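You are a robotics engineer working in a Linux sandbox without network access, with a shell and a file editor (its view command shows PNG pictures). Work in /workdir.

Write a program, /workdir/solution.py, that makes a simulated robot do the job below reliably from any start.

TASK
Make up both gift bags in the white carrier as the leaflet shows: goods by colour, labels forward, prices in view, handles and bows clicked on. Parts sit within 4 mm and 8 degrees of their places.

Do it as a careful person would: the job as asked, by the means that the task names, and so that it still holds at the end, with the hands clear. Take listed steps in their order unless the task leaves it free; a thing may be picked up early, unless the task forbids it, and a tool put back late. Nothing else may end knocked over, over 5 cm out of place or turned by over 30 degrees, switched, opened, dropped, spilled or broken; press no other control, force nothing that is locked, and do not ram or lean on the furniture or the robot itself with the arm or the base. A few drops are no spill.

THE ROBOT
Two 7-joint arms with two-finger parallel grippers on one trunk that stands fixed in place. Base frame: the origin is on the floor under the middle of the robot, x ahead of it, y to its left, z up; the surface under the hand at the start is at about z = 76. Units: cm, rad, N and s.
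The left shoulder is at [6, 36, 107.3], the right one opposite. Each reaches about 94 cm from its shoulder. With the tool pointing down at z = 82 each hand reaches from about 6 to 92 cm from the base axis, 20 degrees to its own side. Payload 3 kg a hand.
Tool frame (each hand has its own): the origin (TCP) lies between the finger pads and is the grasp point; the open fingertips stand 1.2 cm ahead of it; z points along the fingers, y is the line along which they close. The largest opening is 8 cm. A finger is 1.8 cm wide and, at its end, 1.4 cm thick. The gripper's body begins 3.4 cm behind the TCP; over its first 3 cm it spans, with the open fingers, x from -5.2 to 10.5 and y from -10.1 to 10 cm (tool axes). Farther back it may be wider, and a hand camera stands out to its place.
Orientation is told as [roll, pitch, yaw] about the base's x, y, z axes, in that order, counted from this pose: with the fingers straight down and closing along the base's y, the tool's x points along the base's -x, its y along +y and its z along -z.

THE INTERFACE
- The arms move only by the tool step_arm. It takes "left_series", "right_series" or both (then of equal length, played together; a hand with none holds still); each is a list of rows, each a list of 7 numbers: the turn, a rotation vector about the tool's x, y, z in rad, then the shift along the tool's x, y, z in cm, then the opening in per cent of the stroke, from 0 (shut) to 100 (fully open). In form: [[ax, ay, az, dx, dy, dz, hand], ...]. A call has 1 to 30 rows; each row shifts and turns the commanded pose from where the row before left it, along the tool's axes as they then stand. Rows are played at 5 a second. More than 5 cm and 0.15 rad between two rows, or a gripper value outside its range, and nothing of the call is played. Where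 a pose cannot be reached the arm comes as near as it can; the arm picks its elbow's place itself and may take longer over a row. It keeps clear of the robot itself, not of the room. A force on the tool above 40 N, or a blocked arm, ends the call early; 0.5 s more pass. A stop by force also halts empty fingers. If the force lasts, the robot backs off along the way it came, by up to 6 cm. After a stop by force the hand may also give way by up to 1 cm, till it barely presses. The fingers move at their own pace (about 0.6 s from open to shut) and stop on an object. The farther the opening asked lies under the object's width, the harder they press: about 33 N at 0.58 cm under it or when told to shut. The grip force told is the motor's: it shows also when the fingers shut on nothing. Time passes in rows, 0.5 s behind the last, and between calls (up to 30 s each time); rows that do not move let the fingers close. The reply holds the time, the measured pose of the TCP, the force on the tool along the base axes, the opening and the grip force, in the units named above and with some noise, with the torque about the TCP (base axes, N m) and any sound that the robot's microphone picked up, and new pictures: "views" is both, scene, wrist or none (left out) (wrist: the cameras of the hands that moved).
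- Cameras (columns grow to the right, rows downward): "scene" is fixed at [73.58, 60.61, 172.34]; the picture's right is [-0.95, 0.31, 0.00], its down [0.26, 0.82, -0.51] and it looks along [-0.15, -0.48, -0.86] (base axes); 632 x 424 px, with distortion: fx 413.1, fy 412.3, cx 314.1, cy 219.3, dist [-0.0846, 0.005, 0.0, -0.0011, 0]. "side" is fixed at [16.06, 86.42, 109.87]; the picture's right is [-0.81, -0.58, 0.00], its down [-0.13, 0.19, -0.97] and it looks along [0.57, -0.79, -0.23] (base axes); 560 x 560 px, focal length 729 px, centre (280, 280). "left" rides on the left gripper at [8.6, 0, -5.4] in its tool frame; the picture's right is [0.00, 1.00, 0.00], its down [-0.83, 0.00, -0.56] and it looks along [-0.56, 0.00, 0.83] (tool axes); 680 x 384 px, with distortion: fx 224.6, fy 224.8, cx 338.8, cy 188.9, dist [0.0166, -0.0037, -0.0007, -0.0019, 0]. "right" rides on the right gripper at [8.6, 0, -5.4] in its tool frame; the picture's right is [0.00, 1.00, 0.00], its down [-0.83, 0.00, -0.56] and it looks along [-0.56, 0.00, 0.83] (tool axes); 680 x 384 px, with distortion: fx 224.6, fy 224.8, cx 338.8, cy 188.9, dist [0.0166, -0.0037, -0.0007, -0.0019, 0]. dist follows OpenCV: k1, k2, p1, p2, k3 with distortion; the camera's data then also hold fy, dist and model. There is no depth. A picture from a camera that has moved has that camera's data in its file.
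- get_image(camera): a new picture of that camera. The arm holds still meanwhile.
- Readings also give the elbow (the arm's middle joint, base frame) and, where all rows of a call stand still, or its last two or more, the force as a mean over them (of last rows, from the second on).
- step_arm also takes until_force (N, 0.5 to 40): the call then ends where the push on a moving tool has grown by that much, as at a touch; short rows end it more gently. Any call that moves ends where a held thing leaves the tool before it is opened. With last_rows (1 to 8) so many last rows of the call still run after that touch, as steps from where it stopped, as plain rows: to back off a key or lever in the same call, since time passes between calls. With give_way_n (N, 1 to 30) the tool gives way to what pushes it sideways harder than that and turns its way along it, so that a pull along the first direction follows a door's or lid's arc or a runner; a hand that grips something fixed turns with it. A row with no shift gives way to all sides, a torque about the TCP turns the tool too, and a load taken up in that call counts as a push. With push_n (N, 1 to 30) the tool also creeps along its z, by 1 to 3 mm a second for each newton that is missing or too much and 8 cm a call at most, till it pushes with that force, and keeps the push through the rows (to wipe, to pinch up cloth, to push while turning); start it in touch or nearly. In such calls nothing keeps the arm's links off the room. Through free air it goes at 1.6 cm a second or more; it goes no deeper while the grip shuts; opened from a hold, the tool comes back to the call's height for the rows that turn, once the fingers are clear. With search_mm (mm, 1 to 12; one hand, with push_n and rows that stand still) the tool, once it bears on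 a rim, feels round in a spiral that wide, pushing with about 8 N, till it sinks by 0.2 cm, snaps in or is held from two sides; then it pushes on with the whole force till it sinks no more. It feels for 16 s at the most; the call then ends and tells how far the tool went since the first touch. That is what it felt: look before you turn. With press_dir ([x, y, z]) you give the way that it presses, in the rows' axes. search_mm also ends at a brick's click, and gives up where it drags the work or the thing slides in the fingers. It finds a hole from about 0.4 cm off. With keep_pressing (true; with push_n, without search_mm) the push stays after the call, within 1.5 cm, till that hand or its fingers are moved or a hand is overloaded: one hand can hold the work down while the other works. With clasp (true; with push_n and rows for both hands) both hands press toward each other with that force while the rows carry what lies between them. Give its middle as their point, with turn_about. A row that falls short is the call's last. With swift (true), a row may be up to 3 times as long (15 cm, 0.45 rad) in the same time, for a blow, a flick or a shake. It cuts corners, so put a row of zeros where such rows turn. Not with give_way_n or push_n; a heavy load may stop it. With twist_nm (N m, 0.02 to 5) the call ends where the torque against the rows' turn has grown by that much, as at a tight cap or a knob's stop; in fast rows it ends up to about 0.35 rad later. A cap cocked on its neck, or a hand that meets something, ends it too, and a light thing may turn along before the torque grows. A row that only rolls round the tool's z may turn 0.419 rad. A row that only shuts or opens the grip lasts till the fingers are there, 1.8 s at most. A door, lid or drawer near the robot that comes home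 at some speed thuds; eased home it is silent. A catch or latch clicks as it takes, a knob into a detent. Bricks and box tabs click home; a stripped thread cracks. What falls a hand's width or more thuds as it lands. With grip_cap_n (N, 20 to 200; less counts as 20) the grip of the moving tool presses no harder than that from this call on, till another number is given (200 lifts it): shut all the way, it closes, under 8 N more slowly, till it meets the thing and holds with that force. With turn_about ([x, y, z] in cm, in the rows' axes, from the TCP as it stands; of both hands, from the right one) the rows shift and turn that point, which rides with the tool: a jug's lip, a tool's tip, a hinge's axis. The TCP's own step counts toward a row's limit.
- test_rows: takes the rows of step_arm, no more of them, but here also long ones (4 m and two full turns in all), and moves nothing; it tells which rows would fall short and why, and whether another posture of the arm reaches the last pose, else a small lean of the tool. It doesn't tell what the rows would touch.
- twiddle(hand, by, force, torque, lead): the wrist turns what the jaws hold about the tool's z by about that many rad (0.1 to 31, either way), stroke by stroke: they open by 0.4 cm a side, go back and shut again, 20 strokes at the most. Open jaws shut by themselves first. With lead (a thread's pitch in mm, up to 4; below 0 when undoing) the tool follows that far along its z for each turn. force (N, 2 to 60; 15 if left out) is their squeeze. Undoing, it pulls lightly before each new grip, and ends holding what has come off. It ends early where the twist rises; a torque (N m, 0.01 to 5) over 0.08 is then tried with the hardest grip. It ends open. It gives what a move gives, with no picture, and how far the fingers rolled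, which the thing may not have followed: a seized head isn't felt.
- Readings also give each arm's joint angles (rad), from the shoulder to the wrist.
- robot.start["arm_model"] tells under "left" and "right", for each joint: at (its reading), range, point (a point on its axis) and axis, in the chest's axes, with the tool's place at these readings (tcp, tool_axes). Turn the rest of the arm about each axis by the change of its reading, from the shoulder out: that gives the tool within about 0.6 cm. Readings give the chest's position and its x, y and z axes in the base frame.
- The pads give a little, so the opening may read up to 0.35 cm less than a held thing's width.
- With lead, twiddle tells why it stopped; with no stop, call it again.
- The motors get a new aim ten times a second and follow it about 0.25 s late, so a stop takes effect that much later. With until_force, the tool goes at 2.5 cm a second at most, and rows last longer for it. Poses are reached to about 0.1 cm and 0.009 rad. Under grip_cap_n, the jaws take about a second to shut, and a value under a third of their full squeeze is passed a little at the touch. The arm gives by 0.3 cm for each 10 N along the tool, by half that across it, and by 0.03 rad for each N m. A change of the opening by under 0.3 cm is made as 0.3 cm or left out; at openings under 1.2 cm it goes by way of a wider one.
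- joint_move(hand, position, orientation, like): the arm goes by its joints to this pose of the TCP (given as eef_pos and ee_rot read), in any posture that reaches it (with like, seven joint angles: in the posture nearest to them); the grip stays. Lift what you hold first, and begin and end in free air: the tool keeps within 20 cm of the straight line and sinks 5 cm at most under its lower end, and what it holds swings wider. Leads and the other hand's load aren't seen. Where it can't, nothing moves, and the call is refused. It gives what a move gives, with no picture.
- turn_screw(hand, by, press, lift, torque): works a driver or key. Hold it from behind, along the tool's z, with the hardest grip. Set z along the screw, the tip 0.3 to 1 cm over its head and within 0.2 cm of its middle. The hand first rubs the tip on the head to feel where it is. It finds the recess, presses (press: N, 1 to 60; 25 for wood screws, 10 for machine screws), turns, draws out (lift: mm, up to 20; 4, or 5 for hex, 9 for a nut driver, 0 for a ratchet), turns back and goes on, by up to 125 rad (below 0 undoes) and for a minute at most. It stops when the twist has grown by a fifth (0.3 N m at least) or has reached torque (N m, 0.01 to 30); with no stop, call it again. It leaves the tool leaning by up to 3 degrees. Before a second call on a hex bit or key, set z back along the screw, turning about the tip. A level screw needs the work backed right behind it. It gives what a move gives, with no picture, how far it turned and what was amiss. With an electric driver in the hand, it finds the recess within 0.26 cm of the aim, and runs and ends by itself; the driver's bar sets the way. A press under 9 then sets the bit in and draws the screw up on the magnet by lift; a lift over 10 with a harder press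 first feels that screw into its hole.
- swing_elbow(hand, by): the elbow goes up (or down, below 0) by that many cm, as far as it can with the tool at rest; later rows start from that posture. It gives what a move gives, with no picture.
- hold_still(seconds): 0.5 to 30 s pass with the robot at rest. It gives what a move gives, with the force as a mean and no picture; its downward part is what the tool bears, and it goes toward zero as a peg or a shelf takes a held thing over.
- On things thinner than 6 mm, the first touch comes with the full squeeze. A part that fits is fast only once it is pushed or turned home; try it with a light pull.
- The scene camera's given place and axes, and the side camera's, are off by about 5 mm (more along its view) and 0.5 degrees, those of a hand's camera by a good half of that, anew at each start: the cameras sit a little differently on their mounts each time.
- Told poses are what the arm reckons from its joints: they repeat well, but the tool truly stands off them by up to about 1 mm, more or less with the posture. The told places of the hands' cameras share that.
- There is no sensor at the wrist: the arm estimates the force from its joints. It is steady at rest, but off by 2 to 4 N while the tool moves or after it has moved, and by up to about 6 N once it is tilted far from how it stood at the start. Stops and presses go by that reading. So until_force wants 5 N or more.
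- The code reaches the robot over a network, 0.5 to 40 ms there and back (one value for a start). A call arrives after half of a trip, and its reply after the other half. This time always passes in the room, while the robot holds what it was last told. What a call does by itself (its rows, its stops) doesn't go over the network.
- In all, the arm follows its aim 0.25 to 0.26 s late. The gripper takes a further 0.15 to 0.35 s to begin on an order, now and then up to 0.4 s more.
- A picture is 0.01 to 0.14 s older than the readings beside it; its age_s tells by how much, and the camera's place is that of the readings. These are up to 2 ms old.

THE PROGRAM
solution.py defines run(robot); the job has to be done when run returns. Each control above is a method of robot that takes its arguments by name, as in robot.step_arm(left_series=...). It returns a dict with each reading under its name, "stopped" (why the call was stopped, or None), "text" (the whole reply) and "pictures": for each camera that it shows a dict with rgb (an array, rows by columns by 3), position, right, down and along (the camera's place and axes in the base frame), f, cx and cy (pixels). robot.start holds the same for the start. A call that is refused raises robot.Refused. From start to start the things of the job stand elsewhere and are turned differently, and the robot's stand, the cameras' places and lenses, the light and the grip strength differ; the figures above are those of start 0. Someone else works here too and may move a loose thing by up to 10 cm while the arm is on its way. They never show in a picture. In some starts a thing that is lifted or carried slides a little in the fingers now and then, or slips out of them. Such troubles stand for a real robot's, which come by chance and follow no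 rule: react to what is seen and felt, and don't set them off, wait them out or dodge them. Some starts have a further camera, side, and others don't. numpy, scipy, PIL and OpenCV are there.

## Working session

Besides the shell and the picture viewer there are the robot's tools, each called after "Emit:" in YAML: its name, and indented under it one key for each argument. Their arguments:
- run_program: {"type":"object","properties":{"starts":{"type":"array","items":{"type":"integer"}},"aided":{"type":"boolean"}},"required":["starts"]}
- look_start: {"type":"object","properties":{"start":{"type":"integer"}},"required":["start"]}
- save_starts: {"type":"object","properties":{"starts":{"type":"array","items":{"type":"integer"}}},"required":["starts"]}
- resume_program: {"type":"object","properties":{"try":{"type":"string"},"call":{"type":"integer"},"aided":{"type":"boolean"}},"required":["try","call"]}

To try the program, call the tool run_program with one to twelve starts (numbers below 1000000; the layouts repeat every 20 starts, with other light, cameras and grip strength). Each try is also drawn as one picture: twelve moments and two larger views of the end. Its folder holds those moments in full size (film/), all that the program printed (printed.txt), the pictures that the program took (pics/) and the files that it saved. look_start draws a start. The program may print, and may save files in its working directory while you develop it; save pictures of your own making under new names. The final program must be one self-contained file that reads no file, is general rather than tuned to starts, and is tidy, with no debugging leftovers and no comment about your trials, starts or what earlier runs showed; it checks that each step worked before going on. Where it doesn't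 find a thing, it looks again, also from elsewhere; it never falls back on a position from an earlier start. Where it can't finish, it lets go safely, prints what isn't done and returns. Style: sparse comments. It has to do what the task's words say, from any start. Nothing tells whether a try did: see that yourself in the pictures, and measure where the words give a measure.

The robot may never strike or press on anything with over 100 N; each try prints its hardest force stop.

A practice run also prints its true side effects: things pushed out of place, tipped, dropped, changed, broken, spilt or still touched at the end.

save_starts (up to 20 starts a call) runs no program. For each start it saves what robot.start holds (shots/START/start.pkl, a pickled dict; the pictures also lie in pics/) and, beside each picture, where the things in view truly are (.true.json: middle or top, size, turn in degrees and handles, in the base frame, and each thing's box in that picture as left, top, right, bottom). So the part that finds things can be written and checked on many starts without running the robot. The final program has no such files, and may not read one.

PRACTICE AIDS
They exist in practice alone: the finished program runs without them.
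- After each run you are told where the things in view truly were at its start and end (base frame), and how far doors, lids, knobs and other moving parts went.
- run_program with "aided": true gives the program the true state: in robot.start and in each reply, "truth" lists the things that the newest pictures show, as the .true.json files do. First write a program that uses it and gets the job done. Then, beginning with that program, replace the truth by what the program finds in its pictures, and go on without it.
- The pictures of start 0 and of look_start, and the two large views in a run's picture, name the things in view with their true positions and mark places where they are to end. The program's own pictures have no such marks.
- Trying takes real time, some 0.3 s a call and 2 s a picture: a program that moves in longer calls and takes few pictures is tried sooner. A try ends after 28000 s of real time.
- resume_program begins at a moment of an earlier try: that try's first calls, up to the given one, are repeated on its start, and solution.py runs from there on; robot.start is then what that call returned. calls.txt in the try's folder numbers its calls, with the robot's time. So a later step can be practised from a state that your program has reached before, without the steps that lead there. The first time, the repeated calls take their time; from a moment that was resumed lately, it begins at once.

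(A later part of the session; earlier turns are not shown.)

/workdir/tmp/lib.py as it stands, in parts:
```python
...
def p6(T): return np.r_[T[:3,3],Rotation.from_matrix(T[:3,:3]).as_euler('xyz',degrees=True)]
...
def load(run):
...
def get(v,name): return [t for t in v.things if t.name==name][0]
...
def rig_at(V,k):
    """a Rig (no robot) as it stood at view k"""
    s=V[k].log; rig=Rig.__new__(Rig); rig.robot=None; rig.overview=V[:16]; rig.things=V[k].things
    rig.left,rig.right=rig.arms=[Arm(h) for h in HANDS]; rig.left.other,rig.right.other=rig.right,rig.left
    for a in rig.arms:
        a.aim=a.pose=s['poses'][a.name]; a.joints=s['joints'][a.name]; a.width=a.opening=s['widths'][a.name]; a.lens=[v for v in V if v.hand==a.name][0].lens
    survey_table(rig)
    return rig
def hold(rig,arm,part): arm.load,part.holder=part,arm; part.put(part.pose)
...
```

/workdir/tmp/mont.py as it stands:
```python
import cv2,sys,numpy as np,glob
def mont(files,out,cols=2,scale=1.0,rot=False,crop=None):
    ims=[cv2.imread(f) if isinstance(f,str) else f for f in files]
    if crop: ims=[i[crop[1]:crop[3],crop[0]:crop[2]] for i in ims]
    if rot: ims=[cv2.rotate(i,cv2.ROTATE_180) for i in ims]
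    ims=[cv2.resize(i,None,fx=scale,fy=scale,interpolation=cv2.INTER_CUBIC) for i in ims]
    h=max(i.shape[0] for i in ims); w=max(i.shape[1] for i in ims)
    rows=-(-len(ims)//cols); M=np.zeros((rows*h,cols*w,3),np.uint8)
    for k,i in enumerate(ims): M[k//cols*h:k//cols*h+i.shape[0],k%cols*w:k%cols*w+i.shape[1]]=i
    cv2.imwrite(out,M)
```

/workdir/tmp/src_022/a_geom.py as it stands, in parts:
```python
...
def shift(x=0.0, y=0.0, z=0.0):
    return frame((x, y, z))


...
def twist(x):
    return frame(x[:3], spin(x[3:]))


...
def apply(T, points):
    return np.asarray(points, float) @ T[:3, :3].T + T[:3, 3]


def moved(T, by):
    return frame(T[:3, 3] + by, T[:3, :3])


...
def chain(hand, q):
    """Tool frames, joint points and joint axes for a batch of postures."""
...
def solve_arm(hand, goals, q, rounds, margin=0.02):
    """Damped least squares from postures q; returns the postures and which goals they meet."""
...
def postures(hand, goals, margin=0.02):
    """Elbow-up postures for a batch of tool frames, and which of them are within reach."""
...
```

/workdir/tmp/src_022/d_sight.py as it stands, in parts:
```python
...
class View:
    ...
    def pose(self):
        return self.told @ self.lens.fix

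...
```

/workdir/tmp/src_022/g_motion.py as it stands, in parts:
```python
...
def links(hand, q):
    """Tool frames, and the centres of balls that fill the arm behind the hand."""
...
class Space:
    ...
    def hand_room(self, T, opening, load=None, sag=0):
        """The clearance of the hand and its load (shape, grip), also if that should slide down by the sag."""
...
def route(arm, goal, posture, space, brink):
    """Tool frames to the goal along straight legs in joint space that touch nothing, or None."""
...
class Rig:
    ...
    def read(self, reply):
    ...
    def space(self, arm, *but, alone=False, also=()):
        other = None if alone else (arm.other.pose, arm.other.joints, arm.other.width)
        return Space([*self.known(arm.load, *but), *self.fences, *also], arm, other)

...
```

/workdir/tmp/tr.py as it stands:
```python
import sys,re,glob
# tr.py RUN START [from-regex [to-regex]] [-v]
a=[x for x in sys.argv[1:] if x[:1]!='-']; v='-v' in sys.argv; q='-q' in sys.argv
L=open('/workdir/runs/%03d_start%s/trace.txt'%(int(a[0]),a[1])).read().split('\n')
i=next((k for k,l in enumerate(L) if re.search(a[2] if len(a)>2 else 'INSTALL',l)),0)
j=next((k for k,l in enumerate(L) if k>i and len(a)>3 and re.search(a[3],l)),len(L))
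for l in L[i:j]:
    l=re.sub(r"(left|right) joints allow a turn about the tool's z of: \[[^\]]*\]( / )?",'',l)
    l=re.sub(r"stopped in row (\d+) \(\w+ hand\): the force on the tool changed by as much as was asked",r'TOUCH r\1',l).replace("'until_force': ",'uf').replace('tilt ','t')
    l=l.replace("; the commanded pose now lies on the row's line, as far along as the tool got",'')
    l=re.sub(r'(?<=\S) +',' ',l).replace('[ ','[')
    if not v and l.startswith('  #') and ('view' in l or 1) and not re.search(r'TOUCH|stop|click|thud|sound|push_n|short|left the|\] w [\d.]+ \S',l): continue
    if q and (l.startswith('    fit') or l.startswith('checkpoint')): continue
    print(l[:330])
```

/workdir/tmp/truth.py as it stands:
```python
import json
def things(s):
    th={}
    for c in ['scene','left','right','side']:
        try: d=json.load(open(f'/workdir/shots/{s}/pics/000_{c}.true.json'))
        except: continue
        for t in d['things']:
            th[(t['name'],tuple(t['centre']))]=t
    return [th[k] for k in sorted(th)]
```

```bash
cd /workdir && cat > tmp/t12.py <<'EOF'
exec(open('/workdir/tmp/lib.py').read())
cols=np.array([SHOULDER[h]+(0,0,z) for h in HANDS for z in range(-31,6,3)]); mast=np.array([(0,0,z) for z in range(76,150,3)])
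d=lambda X,Y: np.linalg.norm(X[:,None]-Y,axis=2).min()
R=[]
for dd in sorted(glob.glob('/workdir/runs/02[12]_*')):
    for k,s in enumerate(pickle.load(open(dd+'/log.pkl','rb'))):
        h=s['hand']; T,B=links(h,s['joints'][h][None]); B=B[0]; hand=apply(T[0],PALM.corners)
        R.append((d(B,cols),d(hand,cols),d(B,mast),k,s['tag'],dd[-3:],h,s['joints'][h]))
for c in range(3):
    print([(round(r[c],1),r[3],r[5]) for r in sorted(R,key=lambda r:r[c])[:14]])
print(len(R),[ (t,sum(r[0]<t for r in R)) for t in (18,20,22,24,26)])
print('survey',min(r[0] for r in R if r[3]<16),min(r[1] for r in R if r[3]<16))
q4=sorted((r[7][3],r[3],r[4],r[5]) for r in R); print([(round(a,2),b,c,d) for a,b,c,d in q4[:14]])
EOF
python tmp/t12.py | sed 's/np.float64//g'; python tmp/tr.py 021 122 'ORANGE BOW' -q | cut -c1-150 | head -12
```

```text
[((16.3), 10, '139'), ((16.3), 30, '137'), ((16.4), 132, '159'), ((16.4), 10, '125'), ((16.4), 10, '151'), ((16.4), 10, '137'), ((16.4), 10, '131'), ((16.4), 10, '121'), ((16.4), 100, '159'), ((16.4), 10, '135'), ((16.4), 2, '139'), ((16.4), 78, '125'), ((16.4), 10, '124'), ((16.4), 10, '132')]
[((16.3), 24, '135'), ((19.1), 47, '134'), ((19.1), 49, '134'), ((19.8), 49, '154'), ((19.8), 47, '154'), ((20.2), 47, '135'), ((20.2), 49, '135'), ((20.4), 27, '139'), ((20.5), 60, '159'), ((20.5), 62, '159'), ((21.2), 24, '131'), ((21.4), 24, '151'), ((21.8), 108, '125'), ((21.8), 107, '125')]
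[((3.5), 24, '135'), ((4.4), 54, '122'), ((4.4), 55, '122'), ((4.8), 109, '151'), ((5.1), 134, '135'), ((5.4), 122, '121'), ((5.4), 111, '135'), ((5.4), 137, '127'), ((6.0), 94, '123'), ((6.0), 95, '123'), ((6.4), 67, '124'), ((6.4), 68, '124'), ((6.7), 105, '124'), ((6.8), 151, '135')]
3618 [(18, np.int64(72)), (20, np.int64(72)), (22, np.int64(75)), (24, np.int64(91)), (26, np.int64(294))]
survey 16.305664833110335 26.11163862458666
[((0.44), 76, 'purple handle fetch', '127'), ((0.45), 103, 'orange handle fetch', '129'), ((0.49), 147, 'orange bow verify', '122'), ((0.58), 65, 'purple mist seat', '128'), ((0.58), 20, 'orange tote verify', '121'), ((0.58), 17, 'orange tote seat', '129'), ((0.59), 17, 'orange tote seat', '121'), ((0.62), 124, 'orange handle fetch', '120'), ((0.63), 128, 'orange handle fetch', '131'), ((0.64), 20, 'orange tote verify', '129'), ((0.64), 101, 'orange handle fetch', '151'), ((0.64), 120, 'purple handle seat', '123'), ((0.65), 51, 'flag seat', '137'), ((0.66), 84, 'purple mist seat', '154')]
ORANGE BOW INSTALL
 orange bow inspect
    find orange bow True s0.55 [75.15 -19.73 79.35|103.6 3.2 -125.2] err [-0. -0.13 -0.26] yaw 1.8 t103.5/100
 orange bow fetch right rest c12.3 w7.0 [-0.49 0.77 3.50|90.0 0.0 -15.0]
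  #508 1055.3 r 2 [72.43 -17.24 79.42] F [-0.9 -0.4 1.5] w 3.25 stopped in row 2 (right hand): the held thing left the tool; the commanded pose is now
 orange bow rest
  #513 1067.2 r 12 {uf6} [64.11 -0.47 79.5 ] F [-0.1 -0.6 1.1] w 3.23 TOUCH r3
 orange bow inspect
    find orange bow True s0.52 [61.13 -1.61 76.67|82.3 1.6 118.0] err [-0.01 0.03 -0.16] yaw 1.0 t82.3/80
 orange bow fetch left pass c6.8 w1.8 [0.00 0.98 -0.05|0.0 78.2 -90.0]
 orange bow hand_over left pass c3.8 w1.8 [-0.12 0.97 -0.03|-0.1 78.2 -89.9]
 orange bow seat
```

```bash
cd /workdir && grep -h "#57[13] \|#581 " runs/021_start122/trace.txt | cut -c1-400; grep -h "out of reach" runs/022_start13[78]/trace.txt | cut -c60-400; sed -n '/#57[13] /p' runs/021_start122/calls.txt | head; python tmp/tr.py 021 122 'orange bow hand_over' -v | cut -c1-150 | sed -n 1,40p
```

```text
  #571 1225.7 r 4 {'until_force': 6} [ 78.74  -5.46 107.61] F [-2.8 -0.8 -0.8] w 3.22 right hand out of reach, approached as far as the arm can: row 2 (row 2: the arm is stretched; short by 0.4 cm and 0.017 rad)
  #573 1227.7 r 3 {'until_force': 6} [ 78.54  -5.54 108.29] F [-1.7 -0.4 -0.8] w 3.22 right hand out of reach, approached as far as the arm can: row 1 (row 1: the arm is stretched; short by 0.4 cm and 0.0 rad)
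  #581 1236.7 r 3 {'until_force': 6} [ 78.27  -5.49 106.83] F [-1.2  0.5 -0.6] w 3.22 right hand out of reach, approached as far as the arm can: row 2 (row 2: the arm is stretched; short by 0.3 cm and 0.035 rad)
] w 7.99 right hand out of reach, approached as far as the arm can: row 15 (row 15: the arm would meet the robot's body; short by 2.1 cm and 0.017 rad)
w 8.01 right hand out of reach, approached as far as the arm can: row 4 (row 4: joint 6 at its end (1 is at the shoulder); short by 0.9 cm and 0.0 rad)
 w 8.01 right hand out of reach, approached as far as the arm can: row 8 (row 8: joint 6 at its end (1 is at the shoulder); short by 0.8 cm and 0.052 rad)
 orange bow hand_over left pass c3.8 w1.8 [-0.12 0.97 -0.03|-0.1 78.2 -89.9]
  #537 1137.1 l 30 [66.95 -0.12 98.16] F [-0.3 0.6 -0.7] w 1.02 
  #538 1139.7 l 10 [67.4 -1.12 102.03] F [-2.7 -0.4 -0.1] w 1.02 
  #539 view 137 l
  #540 1146.8 r 30 [42.15 -14.69 114.05] F [0.7 -2.8 -0.5] w 7.97 
  #541 1152.7 r 27 [57.02 7.68 94.85] F [-0.5 -3.8 0. ] w 7.97 
  #542 view 138 r
  #543 1159.5 r 30 [45.22 -0.92 90.75] F [-0.5 -0.8 -1.8] w 7.97 
  #544 1164.1 r 20 [53.02 -6.09 106.17] F [-3.4 0.4 -1.2] w 7.97 
  #545 view 139 r
    fit [137, 138, 139] orange bow s0.46/0.48 n128 d [-0.01 0.06 -0.11|2.9 -0.1 -2.2] err [0.12 -0.12 -0.02] yaw 0.7 t108.0/103 
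  #546 1169.6 r 24 [56.94 0.49 98.41] F [-3.9 -3.5 -0.8] w 5.38 
  #547 view 140 l
  #548 view 141 r
    fit [140, 141] orange bow s0.48 n62 d [0.05 0.02 0.02|-0.1 -0.1 -0.0] err [0.07 -0.12 0.01] yaw 0.6 t107.9/103 
  #549 1170.8 r 3 [58.41 0.58 98.75] F [-5.2 -1.5 -0.5] w 5.38 
  #550 1172.8 r 7 {uf7} [61.32 0.69 99.52] F [-3.5 -2.1 -0.8] w 5.38 
  #551 1174.5 r 6 {uf6} [62.82 0.67 99.78] F [-5.5 -2.5 -1.2] w 5.38 
  #552 1176.0 r 2 [62.78 0.67 99.8 ] F [-6.4 -1.8 1. ] w 3.06 
  #553 1177.4 l 2 [67.38 -1.06 102.09] F [-0.2 0.1 0.7] w 3.15 
  #554 1179.2 l 6 [67.54 -0.27 108. ] F [-1.1 -0.4 0.4] w 3.15 
 orange bow seat
  #555 1185.8 l 30 [42.02 43.01 120.07] F [-0.7 0.2 0.2] w 3.15 
  #556 1187.5 l 6 [39.96 43.9 111.22] F [-1.7 0.3 0.5] w 3.15 
  #557 1189.4 l joint_move {'hand': 'left'} [39.99 43.99 112. ] F [-1.9 -0.2 -0.9] w 3.15 
  #558 1196.1 r 30 [79.42 -7.79 112.09] F [-2.2 0.5 -0.7] w 2.02 
  #559 1197.5 r 4 [79.11 -5.6 108.12] F [-2.7 0. 1.3] w 3.07 
  #560 view 142 r
  #561 1201.6 l 17 [75.55 7.32 109.37] F [-0.4 -0.1 0.6] w 8.0 
  #562 view 143 l
  #563 1208.5 l 30 [54.44 -5.66 111.09] F [1.5 1. 0.5] w 8.0 
  #564 1210.8 l 9 [68.94 -7.83 98.16] F [2.7 1.7 0.5] w 8.0 
  #565 view 144 l
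  #566 1217.8 l 30 [41.59 43.3 112.64] F [-1.6 0.1 1.2] w 8.0 
  #567 1221.8 l 17 [78.94 7.77 109.36] F [-1. 0.3 0.8] w 8.0 
  #568 view 145 l
    fit [142, 143, 144, 145] orange bow s0.53/0.50/0.53 n262 d [-0.15 0.10 0.08|8.0 0.5 -4.1] err [-0.22 0.05 0.04] yaw -4.0 t7.9/7 
    fit [142, 143, 144, 145] orange handle s0.79/0.79/0.79 n543 d [-0.28 -0.07 -0.10|0.1 -0.4 0.0] err [-0.1 0.07 0.01] yaw 0.4 t0.1/0 
    fit clip ['0.56', '0.57', '0.58'] d [-0.08 0.19 -0.09|-0.2 -0.2 0.1] err [0.01 0.12 -0.02] yaw -3.9 t7.8/7
  #569 1223.7 r 3 [78.92 -5.5 107.99] F [-1.6 -0.8 -0.8] w 3.22 
```

```bash
cd /workdir && cat > tmp/t10.py <<'EOF'
exec(open('/workdir/tmp/lib.py').read())
V=load('/workdir/runs/022_start135'); rng=np.random.default_rng(0)
P0=get(V[62],'purple mist').pose
for k in range(10):
    rig=rig_at(V,62); part=get(V[62],'purple mist'); arm=rig.right; host=get(V[62],'purple tote'); part.pose=P0@shift(0.14,-0.02,0.03); part.holder=None
    T=moved(arm.pose,np.array([66.11,-28.54,93.61])-arm.pose[:3,3]); arm.aim=arm.pose=T; arm.width=3.23; arm.opening=0; hold(rig,arm,part)
    arm.pose=moved(T,(0.05,0.06,2.49)); arm.aim=moved(arm.pose,rng.normal(size=3)*0.1)@twist(np.r_[0,0,0,rng.normal(size=3)*0.005]); part.pose=arm.pose@arm.grip
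    arm.joints=solve_arm('right',moved(arm.pose,rng.normal(size=3)*0.15)[None],arm.joints[None],3)[0][0]
    goal=moved(host.pose@SEAT['mist'],(0,0,12))@inv(arm.grip)
    q,ok=postures('right',[goal],0.08); sp=rig.space(arm); L=(part.shape,arm.grip)
    print(route(arm,goal,q[0],sp,rig.brink) is not None, '%.2f %.2f'%(sp.hand_room(arm.aim,3.2,L),sp.hand_room(chain('right',arm.joints[None])[0][0],3.2,L)))
v=V[62]; print(p6(inv(v.log['poses']['right'])@chain('right',v.log['joints']['right'][None])[0][0]))
E=np.array([p6(inv(v.log['poses'][v.hand])@chain(v.hand,v.log['joints'][v.hand][None])[0][0]) for v in V]); print(np.abs(E).max(0),E.std(0))
EOF
python tmp/t10.py
```

```text
False 0.24 0.11
True 0.22 0.26
True 0.19 0.20
True 0.23 0.22
False 0.26 0.14
True 0.29 0.26
True 0.20 0.43
True 0.26 0.31
False 0.30 0.13
True 0.20 0.37
[ 0.07 -0.05  0.02  0.11  0.08  0.01]
[0.14 0.12 0.1  0.2  0.15 0.18] [0.04 0.04 0.04 0.06 0.06 0.06]
```

```bash
cd /workdir && ls && wc -l src/*.py && cat build.sh && cat src/g_motion.py
```

```text
build.sh
pics
runs
shots
solution.py
src
start0
tmp
   144 src/a_geom.py
   200 src/b_shapes.py
    67 src/b_templates.py
   157 src/c_parts.py
   172 src/d_sight.py
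    12 src/e1.py
    24 src/e2.py
    39 src/e3.py
    41 src/e4.py
    71 src/e5.py
     7 src/e6.py
    52 src/e_calib.py
   259 src/f_find.py
   281 src/g_motion.py
   307 src/h_plan.py
   128 src/i_look.py
   116 src/j_track.py
   333 src/k_work.py
    67 src/m_main.py
   111 src/x_dev.py
    17 src/x_drop.py
    92 src/x_explore.py
    42 src/xlib.py
  2739 total
#!/bin/bash
# build.sh -> final solution.py ; build.sh dev [FILE...] -> with dev helpers ; build.sh resume RUNDIR CALL [FILE...]
cd /workdir
if [ "$1" = dev ]; then shift; cat src/[a-m]_*.py src/x_dev.py "$@" > solution.py
elif [ "$1" = resume ]; then (cat src/[a-m]_*.py src/x_dev.py; echo "RESUME=('/workdir/runs/$2',$3)"; shift 3; cat /dev/null "$@") > solution.py
else cat src/[a-m]_*.py > solution.py; fi
python -c "import ast;ast.parse(open('/workdir/solution.py').read())" && wc -l solution.py


# ---------------------------------------------------------------- moving the arms

class Trouble(Exception):
    """A step did not go as meant."""


class Arm:
    def __init__(self, name):
        self.name, self.side, self.lens = name, 1 if name == "left" else -1, Lens()
        self.home = upright(40, 44 * self.side, 112, 0) @ DOWN
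        self.opening = 8.0
        self.aim = self.pose = self.joints = self.width = self.force = self.other = None
        self.load = self.grip = self.grasp = None

    def disown(self):
        if self.load.holder is self:
            self.load.squash(1)
            self.load.holder = None
        self.load = None

    def bodies(self):
        return [(fingers(round(self.width, 1)), self.pose), (PALM, self.pose)]


def links(hand, q):
    """Tool frames, and the centres of balls that fill the arm behind the hand."""
    T, points, axes = chain(hand, q)
    elbow, wrist, across = points[:, 3], points[:, 5], axes[:, 5]
    balls = [wrist + t * (elbow - wrist) + s * 6 * (1 - t) * across for t in (0, 0.2, 0.4) for s in (-1, 0, 1)]
    balls += [wrist + t * (elbow - wrist) for t in (0.6, 0.8, 1)] + [(wrist + T[:, :3, 3] - 20.7 * T[:, :3, 2]) / 2]
    return T, np.stack(balls, 1)


def strain(q):
    """How awkward postures are: near a joint's end, or with the forearm rolled far."""
    near = np.clip(0.5 - np.minimum(q - JOINT_LOW, JOINT_HIGH - q), 0, None)
    return 10 * (near ** 2).sum(-1) + 0.25 * q[..., 4] ** 2 + 0.3 * q[..., 2] ** 2


class Space:
    """All that one arm has to keep clear of, as points."""
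    BALL = 6.5

    def __init__(self, things, arm, other=None):
        """The other arm is given as its tool frame, posture and opening."""
        self.arm, clouds = arm, [apply(t.pose, t.shape.skin) for t in things]
        self.balls = None
        if other:
            clouds += [apply(other[0], shape.skin) for shape in (PALM, fingers(round(other[2], 1)))]
            self.balls = links(arm.other.name, other[1][None])[1][0]
        self.points = np.vstack(clouds)
        self.tree = cKDTree(self.points)

    def near(self, T, shape):
        return self.points[self.tree.query_ball_point(apply(T, shape.middle), shape.radius + 2, return_sorted=False)]

    def room(self, T, shape):
        """The clearance of a body, up to 3 cm."""
        room = min(shape.clearance(T, self.near(T, shape)), apply(T, shape.corners)[:, 2].min() - TABLE)
        if self.balls is not None:
            room = min(room, shape.clearance(T, self.balls, self.BALL + 4) - self.BALL - 1)
        return room

    def least(self, shape, frames, need):
        """What a body has to spare, beyond the clearance needed, at the tightest of these frames; else zero."""
        spare = np.inf
        for T in frames:
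            spare = min(spare, self.room(T, shape) - need)
            if spare <= 0:
                return 0
        return spare

    def ball_room(self, balls):
        room = np.minimum(self.tree.query(balls, distance_upper_bound=self.BALL + 5)[0], balls[..., 2] - TABLE)
        if self.balls is not None:
            room = np.minimum(room, np.linalg.norm(balls[..., None, :] - self.balls, axis=-1).min(-1) - self.BALL - 2)
        return room - self.BALL

    def arm_room(self, q):
        return self.ball_room(links(self.arm.name, q)[1]).min(1)

    def hand_room(self, T, opening, load=None, sag=0):
        """The clearance of the hand and its load (shape, grip), also if that should slide down by the sag."""
        room = min(self.room(T, PALM), self.room(T, fingers(round(opening, 1))))
        if load:
            room = min(room, self.room(T @ load[1], load[0]))
        if load and sag > 1:
            room = min(room, self.room(shift(0, 0, -sag) @ T @ load[1], load[0]) + 1)
        return room


def pace(frames):
    """The running count of rows that a chain of frames needs."""
    far = np.linalg.norm(np.diff(frames[:, :3, 3], axis=0), axis=1) / 4.0
    wide = np.linalg.norm(rotvec(frames[:-1, :3, :3].transpose(0, 2, 1) @ frames[1:, :3, :3]), axis=1) / 0.125
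    return np.r_[0, np.cumsum(np.maximum(far, wide) + 1e-6)]


def eased(rows):
    """Fractions of the way for a move of so many rows, with a gentle start and end."""
    steps = np.ones(int(rows) + 2)
    steps[[0, -1]] = 0.5
    return np.cumsum(steps) / steps.sum()


def between(A, B, fractions):
    turning = rotvec(inv(A) @ B)
    return [frame(A[:3, 3] + f * (B[:3, 3] - A[:3, 3]), A[:3, :3] @ spin(f * turning)) for f in fractions]


def route(arm, goal, posture, space, brink):
    """Tool frames to the goal along straight legs in joint space that touch nothing, or None."""
    load, opening = arm.load and (arm.load.shape, arm.grip), max(arm.opening, arm.width)
    ends, stances = np.array([arm.aim, goal]), np.array([arm.joints, posture])
    rooms = np.minimum([space.hand_room(T, opening, load) for T in ends], space.arm_room(stances))
    if rooms[1] < -0.3:
        return None

    def free(q, margin, sag):
        """Whether postures keep the margin; less is asked near the ends."""
        frames = chain(arm.name, q)[0]
        away = frames[:, None, :3, 3] - ends[:, :3, 3]
        need = (np.minimum(rooms, margin / 2) - 0.15 + margin / 10 * np.linalg.norm(away, axis=2)).min(1).clip(None, margin)
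        sags = np.linalg.norm(away[..., :2], axis=2).min(1).clip(0, sag)
        return (space.arm_room(q) >= need).all() and all(
            space.hand_room(frames[i], opening, load, sags[i]) >= need[i] for i in np.argsort(np.arange(len(q)) % 4))

    def leg(a, b, margin, sag):
        fine = np.linspace(0, 1, 40)
        rows = pace(chain(arm.name, a + fine[:, None] * (b - a))[0])
        along = lambda fractions: a + np.interp(fractions * rows[-1], rows, fine)[:, None] * (b - a)
        if free(along(np.linspace(0, 1, int(2 * rows[-1]) + 3)), margin, sag):
            return list(chain(arm.name, along(eased(rows[-1] * 2 / margin)))[0])

    def search(lifts, *spare):
        """The shortest way by postures near the two ends; a load is kept over the table where that can be done."""
        stops = [postures(arm.name, [arm.home])[0][0]]
        for T, q in zip(ends, stances):
            frames = np.array([moved(T, by) for by in (*lifts, -9 * T[:3, 2], -5 * T[:3, 2])])
            stops += list(solve_arm(arm.name, frames, np.tile(q, (len(frames), 1)), 15)[0])
        stops, legs = np.array([*stances, *(q for q in stops if free(q[None], *spare))]), {}
        lengths = np.linalg.norm((stops[:, None] - stops) * (2.5, 2.5, 1, 2, 0.7, 1, 0.7), axis=2) + 0.05
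        lengths += bool(load) * np.clip(brink + 4 - chain(arm.name, stops)[0][:, 0, 3], 0, 5)
        for _ in range(400):
            before, way = dijkstra(lengths, indices=0, return_predecessors=True)[1], [1]
            while way[0] > 0:
                way.insert(0, before[way[0]])
            if way[0] < 0:
                break
            pairs = list(zip(way, way[1:]))
            for i, j in pairs[:1] + pairs[:0:-1]:
                legs[i, j] = legs.get((i, j)) or leg(stops[i], stops[j], *spare)
                if not legs[i, j]:
                    lengths[i, j] = lengths[j, i] = np.inf
                    break
            else:
                return [T for pair in pairs for T in legs[pair]][:-1] + [goal]

    usual = [(0, 0, 6), (0, 0, 14), (-10, 0, 5), (-12, 0, 14), (-22, 8 * arm.side, 22), (0, 0, 19), (0, 0, 24)]
    wider = usual + list(itertools.product((-12, -5, 0), (-8, 0, 8), (3, 10)))
    tries = [(usual, 2.0, 3)] + [(wider, 1.2, 3)] * bool(load) + [(wider, 1.2, 0)]
    return next(filter(None, (search(*terms) for terms in tries)), None)


class Rig:
    """The two arms, their cameras, and the things known to be about them."""
    SHORT = "the pose was not reached"

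    def __init__(self, robot):
        self.robot, self.things, self.fences, self.overview, self.clicks = robot, [], [], [], 0
        self.brink = 0.0
        self.left, self.right = self.arms = [Arm(h) for h in HANDS]
        self.left.other, self.right.other = self.right, self.left
        self.read(robot.start)
        for arm in self.arms:
            arm.aim = arm.pose

    def read(self, reply):
        self.reply = reply
        self.clicks += sum(line.count("click") + line.count("snap") for line in reply["text"].splitlines() if "heard" in line)
        for arm in self.arms:
            R = Rotation.from_euler("xyz", reply[arm.name + "_ee_rot"]).as_matrix() @ DOWN[:3, :3]
            arm.pose, arm.joints = frame(reply[arm.name + "_eef_pos"], R), np.array(reply[arm.name + "_joint angles"])
            arm.width, arm.force = reply[arm.name + "_grip_width"], np.array(reply[arm.name + "_ft_force"])
            if arm.load:
                arm.load.pose = arm.pose @ arm.grip

    def call(self, control, **arguments):
        try:
            self.read(getattr(self.robot, control)(**{k: v for k, v in arguments.items() if v is not None}))
        except self.robot.Refused as refusal:
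            raise Trouble(f"the robot refused a move: {refusal}") from None

    def known(self, *but):
        return [t for t in self.things if t.pose is not None and t not in but]

    def space(self, arm, *but, alone=False, also=()):
        other = None if alone else (arm.other.pose, arm.other.joints, arm.other.width)
        return Space([*self.known(arm.load, *but), *self.fences, *also], arm, other)

    @contextmanager
    def wary(self, solids, pose=np.eye(4)):
        """Keeps the arms out of a space in which anything may stand."""
        self.fences.append(Thing("unknown", None, pose, Shape(solids, step=2.5)))
        try:
            yield
        finally:
            self.fences.pop()

    def play(self, arm, path, still=0, **options):
        """Leads the tool through these frames; returns why it stopped early, or None."""
        frames = [arm.aim]
        for T in path:
            count = int(np.divide(apart(frames[-1], T), (4.8, 8.3)).max()) + 1
            frames += between(frames[-1], T, np.arange(1, count + 1) / count)
        frames += frames[-1:] * still
        rows = [[*rotvec(D), *D[:3, 3], arm.opening / 0.08] for D in (inv(A) @ B for A, B in zip(frames, frames[1:]))]
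        for i in range(0, len(rows), 30):
            self.call("step_arm", **{arm.name + "_series": np.array(rows[i:i + 30]).tolist()}, **options)
            arm.aim = frames[min(i + 30, len(rows))]
            far, wide = apart(arm.pose, arm.aim)
            if self.reply["stopped"] or far > 1.5 or wide > 5:
                arm.aim = arm.pose
                return self.reply["stopped"] or self.SHORT
        return None

    def slide(self, arm, goal, speed=10.0, **options):
        """A straight move at so many cm a second."""
        far, wide = apart(arm.aim, goal)
        return self.play(arm, between(arm.aim, goal, eased(max(5 * far / speed, wide / 6))), **options)

    def creep(self, arm, goal, speed=4.0, **options):
        """A straight move that makes up for how far the tool now stands from its aim."""
        return self.slide(arm, goal @ inv(arm.pose) @ arm.aim, speed, **options)

    def must(self, stop):
        if stop:
            raise Trouble(stop)

    def reach(self, arm, goal, posture=None, still=2):
        """Moves round all that is known, if there is a way; tells whether there was."""
        if np.less(apart(arm.aim, goal), (0.01, 0.1)).all():
            return True
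        if np.less(apart(arm.aim, goal), (0.6, 3)).all():
            return not self.slide(arm, goal, 3)
        if posture is None:
            posture = next((q[0] for q, ok in (postures(arm.name, [goal], m) for m in (0.08, 0.02)) if ok[0]), None)
        path = None if posture is None else route(arm, goal, posture, self.space(arm), self.brink)
        stop = self.SHORT if path is None else self.play(arm, path, still)
        self.must(stop != self.SHORT and stop)
        return not stop

    def park(self, arm):
        if not self.reach(arm, arm.home, still=0):
            return False
        easy = postures(arm.name, [arm.home])[0][0]
        if np.abs(arm.joints - easy).max() > 0.7 and not arm.load:
            self.call("joint_move", hand=arm.name, position=arm.home[:3, 3].tolist(), orientation=[0, 0, 0], like=easy.tolist())
            arm.aim = arm.pose
        return True

    def clear(self, arm):
        """Sends the other hand home; this one goes first if it is in the way."""
        return self.park(arm.other) or self.park(arm) and self.park(arm.other)

    def set_jaws(self, arm, opening, **options):
        arm.opening = float(np.clip(opening, 0, 8))
        return self.play(arm, [], 2, **options)

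    def shoot(self, arm):
        picture = self.robot.get_image(camera=arm.name)["pictures"][arm.name]
        return View(picture, arm.lens, arm.bodies()[:1] + arm.other.bodies())


def facing(eye, target, roll=0.0, raised=0.0):
    """The tool frame whose camera looks from the eye to the target, seen so many degrees clear of the fingers."""
    along = unit(np.subtract(target, eye))
    right = unit(np.cross(EZ, along))
    return frame(eye, np.array([right, np.cross(along, right), along]).T) @ turn(EZ, roll) @ turn(EX, -raised) @ inv(CAMERA)
```

```bash
cd /workdir; cat tmp/t10.py; cat tmp/ed.py
```

```text
exec(open('/workdir/tmp/lib.py').read())
V=load('/workdir/runs/022_start135'); rng=np.random.default_rng(0)
P0=get(V[62],'purple mist').pose
for k in range(10):
    rig=rig_at(V,62); part=get(V[62],'purple mist'); arm=rig.right; host=get(V[62],'purple tote'); part.pose=P0@shift(0.14,-0.02,0.03); part.holder=None
    T=moved(arm.pose,np.array([66.11,-28.54,93.61])-arm.pose[:3,3]); arm.aim=arm.pose=T; arm.width=3.23; arm.opening=0; hold(rig,arm,part)
    arm.pose=moved(T,(0.05,0.06,2.49)); arm.aim=moved(arm.pose,rng.normal(size=3)*0.1)@twist(np.r_[0,0,0,rng.normal(size=3)*0.005]); part.pose=arm.pose@arm.grip
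    arm.joints=solve_arm('right',moved(arm.pose,rng.normal(size=3)*0.15)[None],arm.joints[None],3)[0][0]
    goal=moved(host.pose@SEAT['mist'],(0,0,12))@inv(arm.grip)
    q,ok=postures('right',[goal],0.08); sp=rig.space(arm); L=(part.shape,arm.grip)
    print(route(arm,goal,q[0],sp,rig.brink) is not None, '%.2f %.2f'%(sp.hand_room(arm.aim,3.2,L),sp.hand_room(chain('right',arm.joints[None])[0][0],3.2,L)))
v=V[62]; print(p6(inv(v.log['poses']['right'])@chain('right',v.log['joints']['right'][None])[0][0]))
E=np.array([p6(inv(v.log['poses'][v.hand])@chain(v.hand,v.log['joints'][v.hand][None])[0][0]) for v in V]); print(np.abs(E).max(0),E.std(0))
def sub(f,a,b,n=1):
    f='/workdir/src/'+f; s=open(f).read(); assert a in s,(f,a); open(f,'w').write(s.replace(a,b,n))
```

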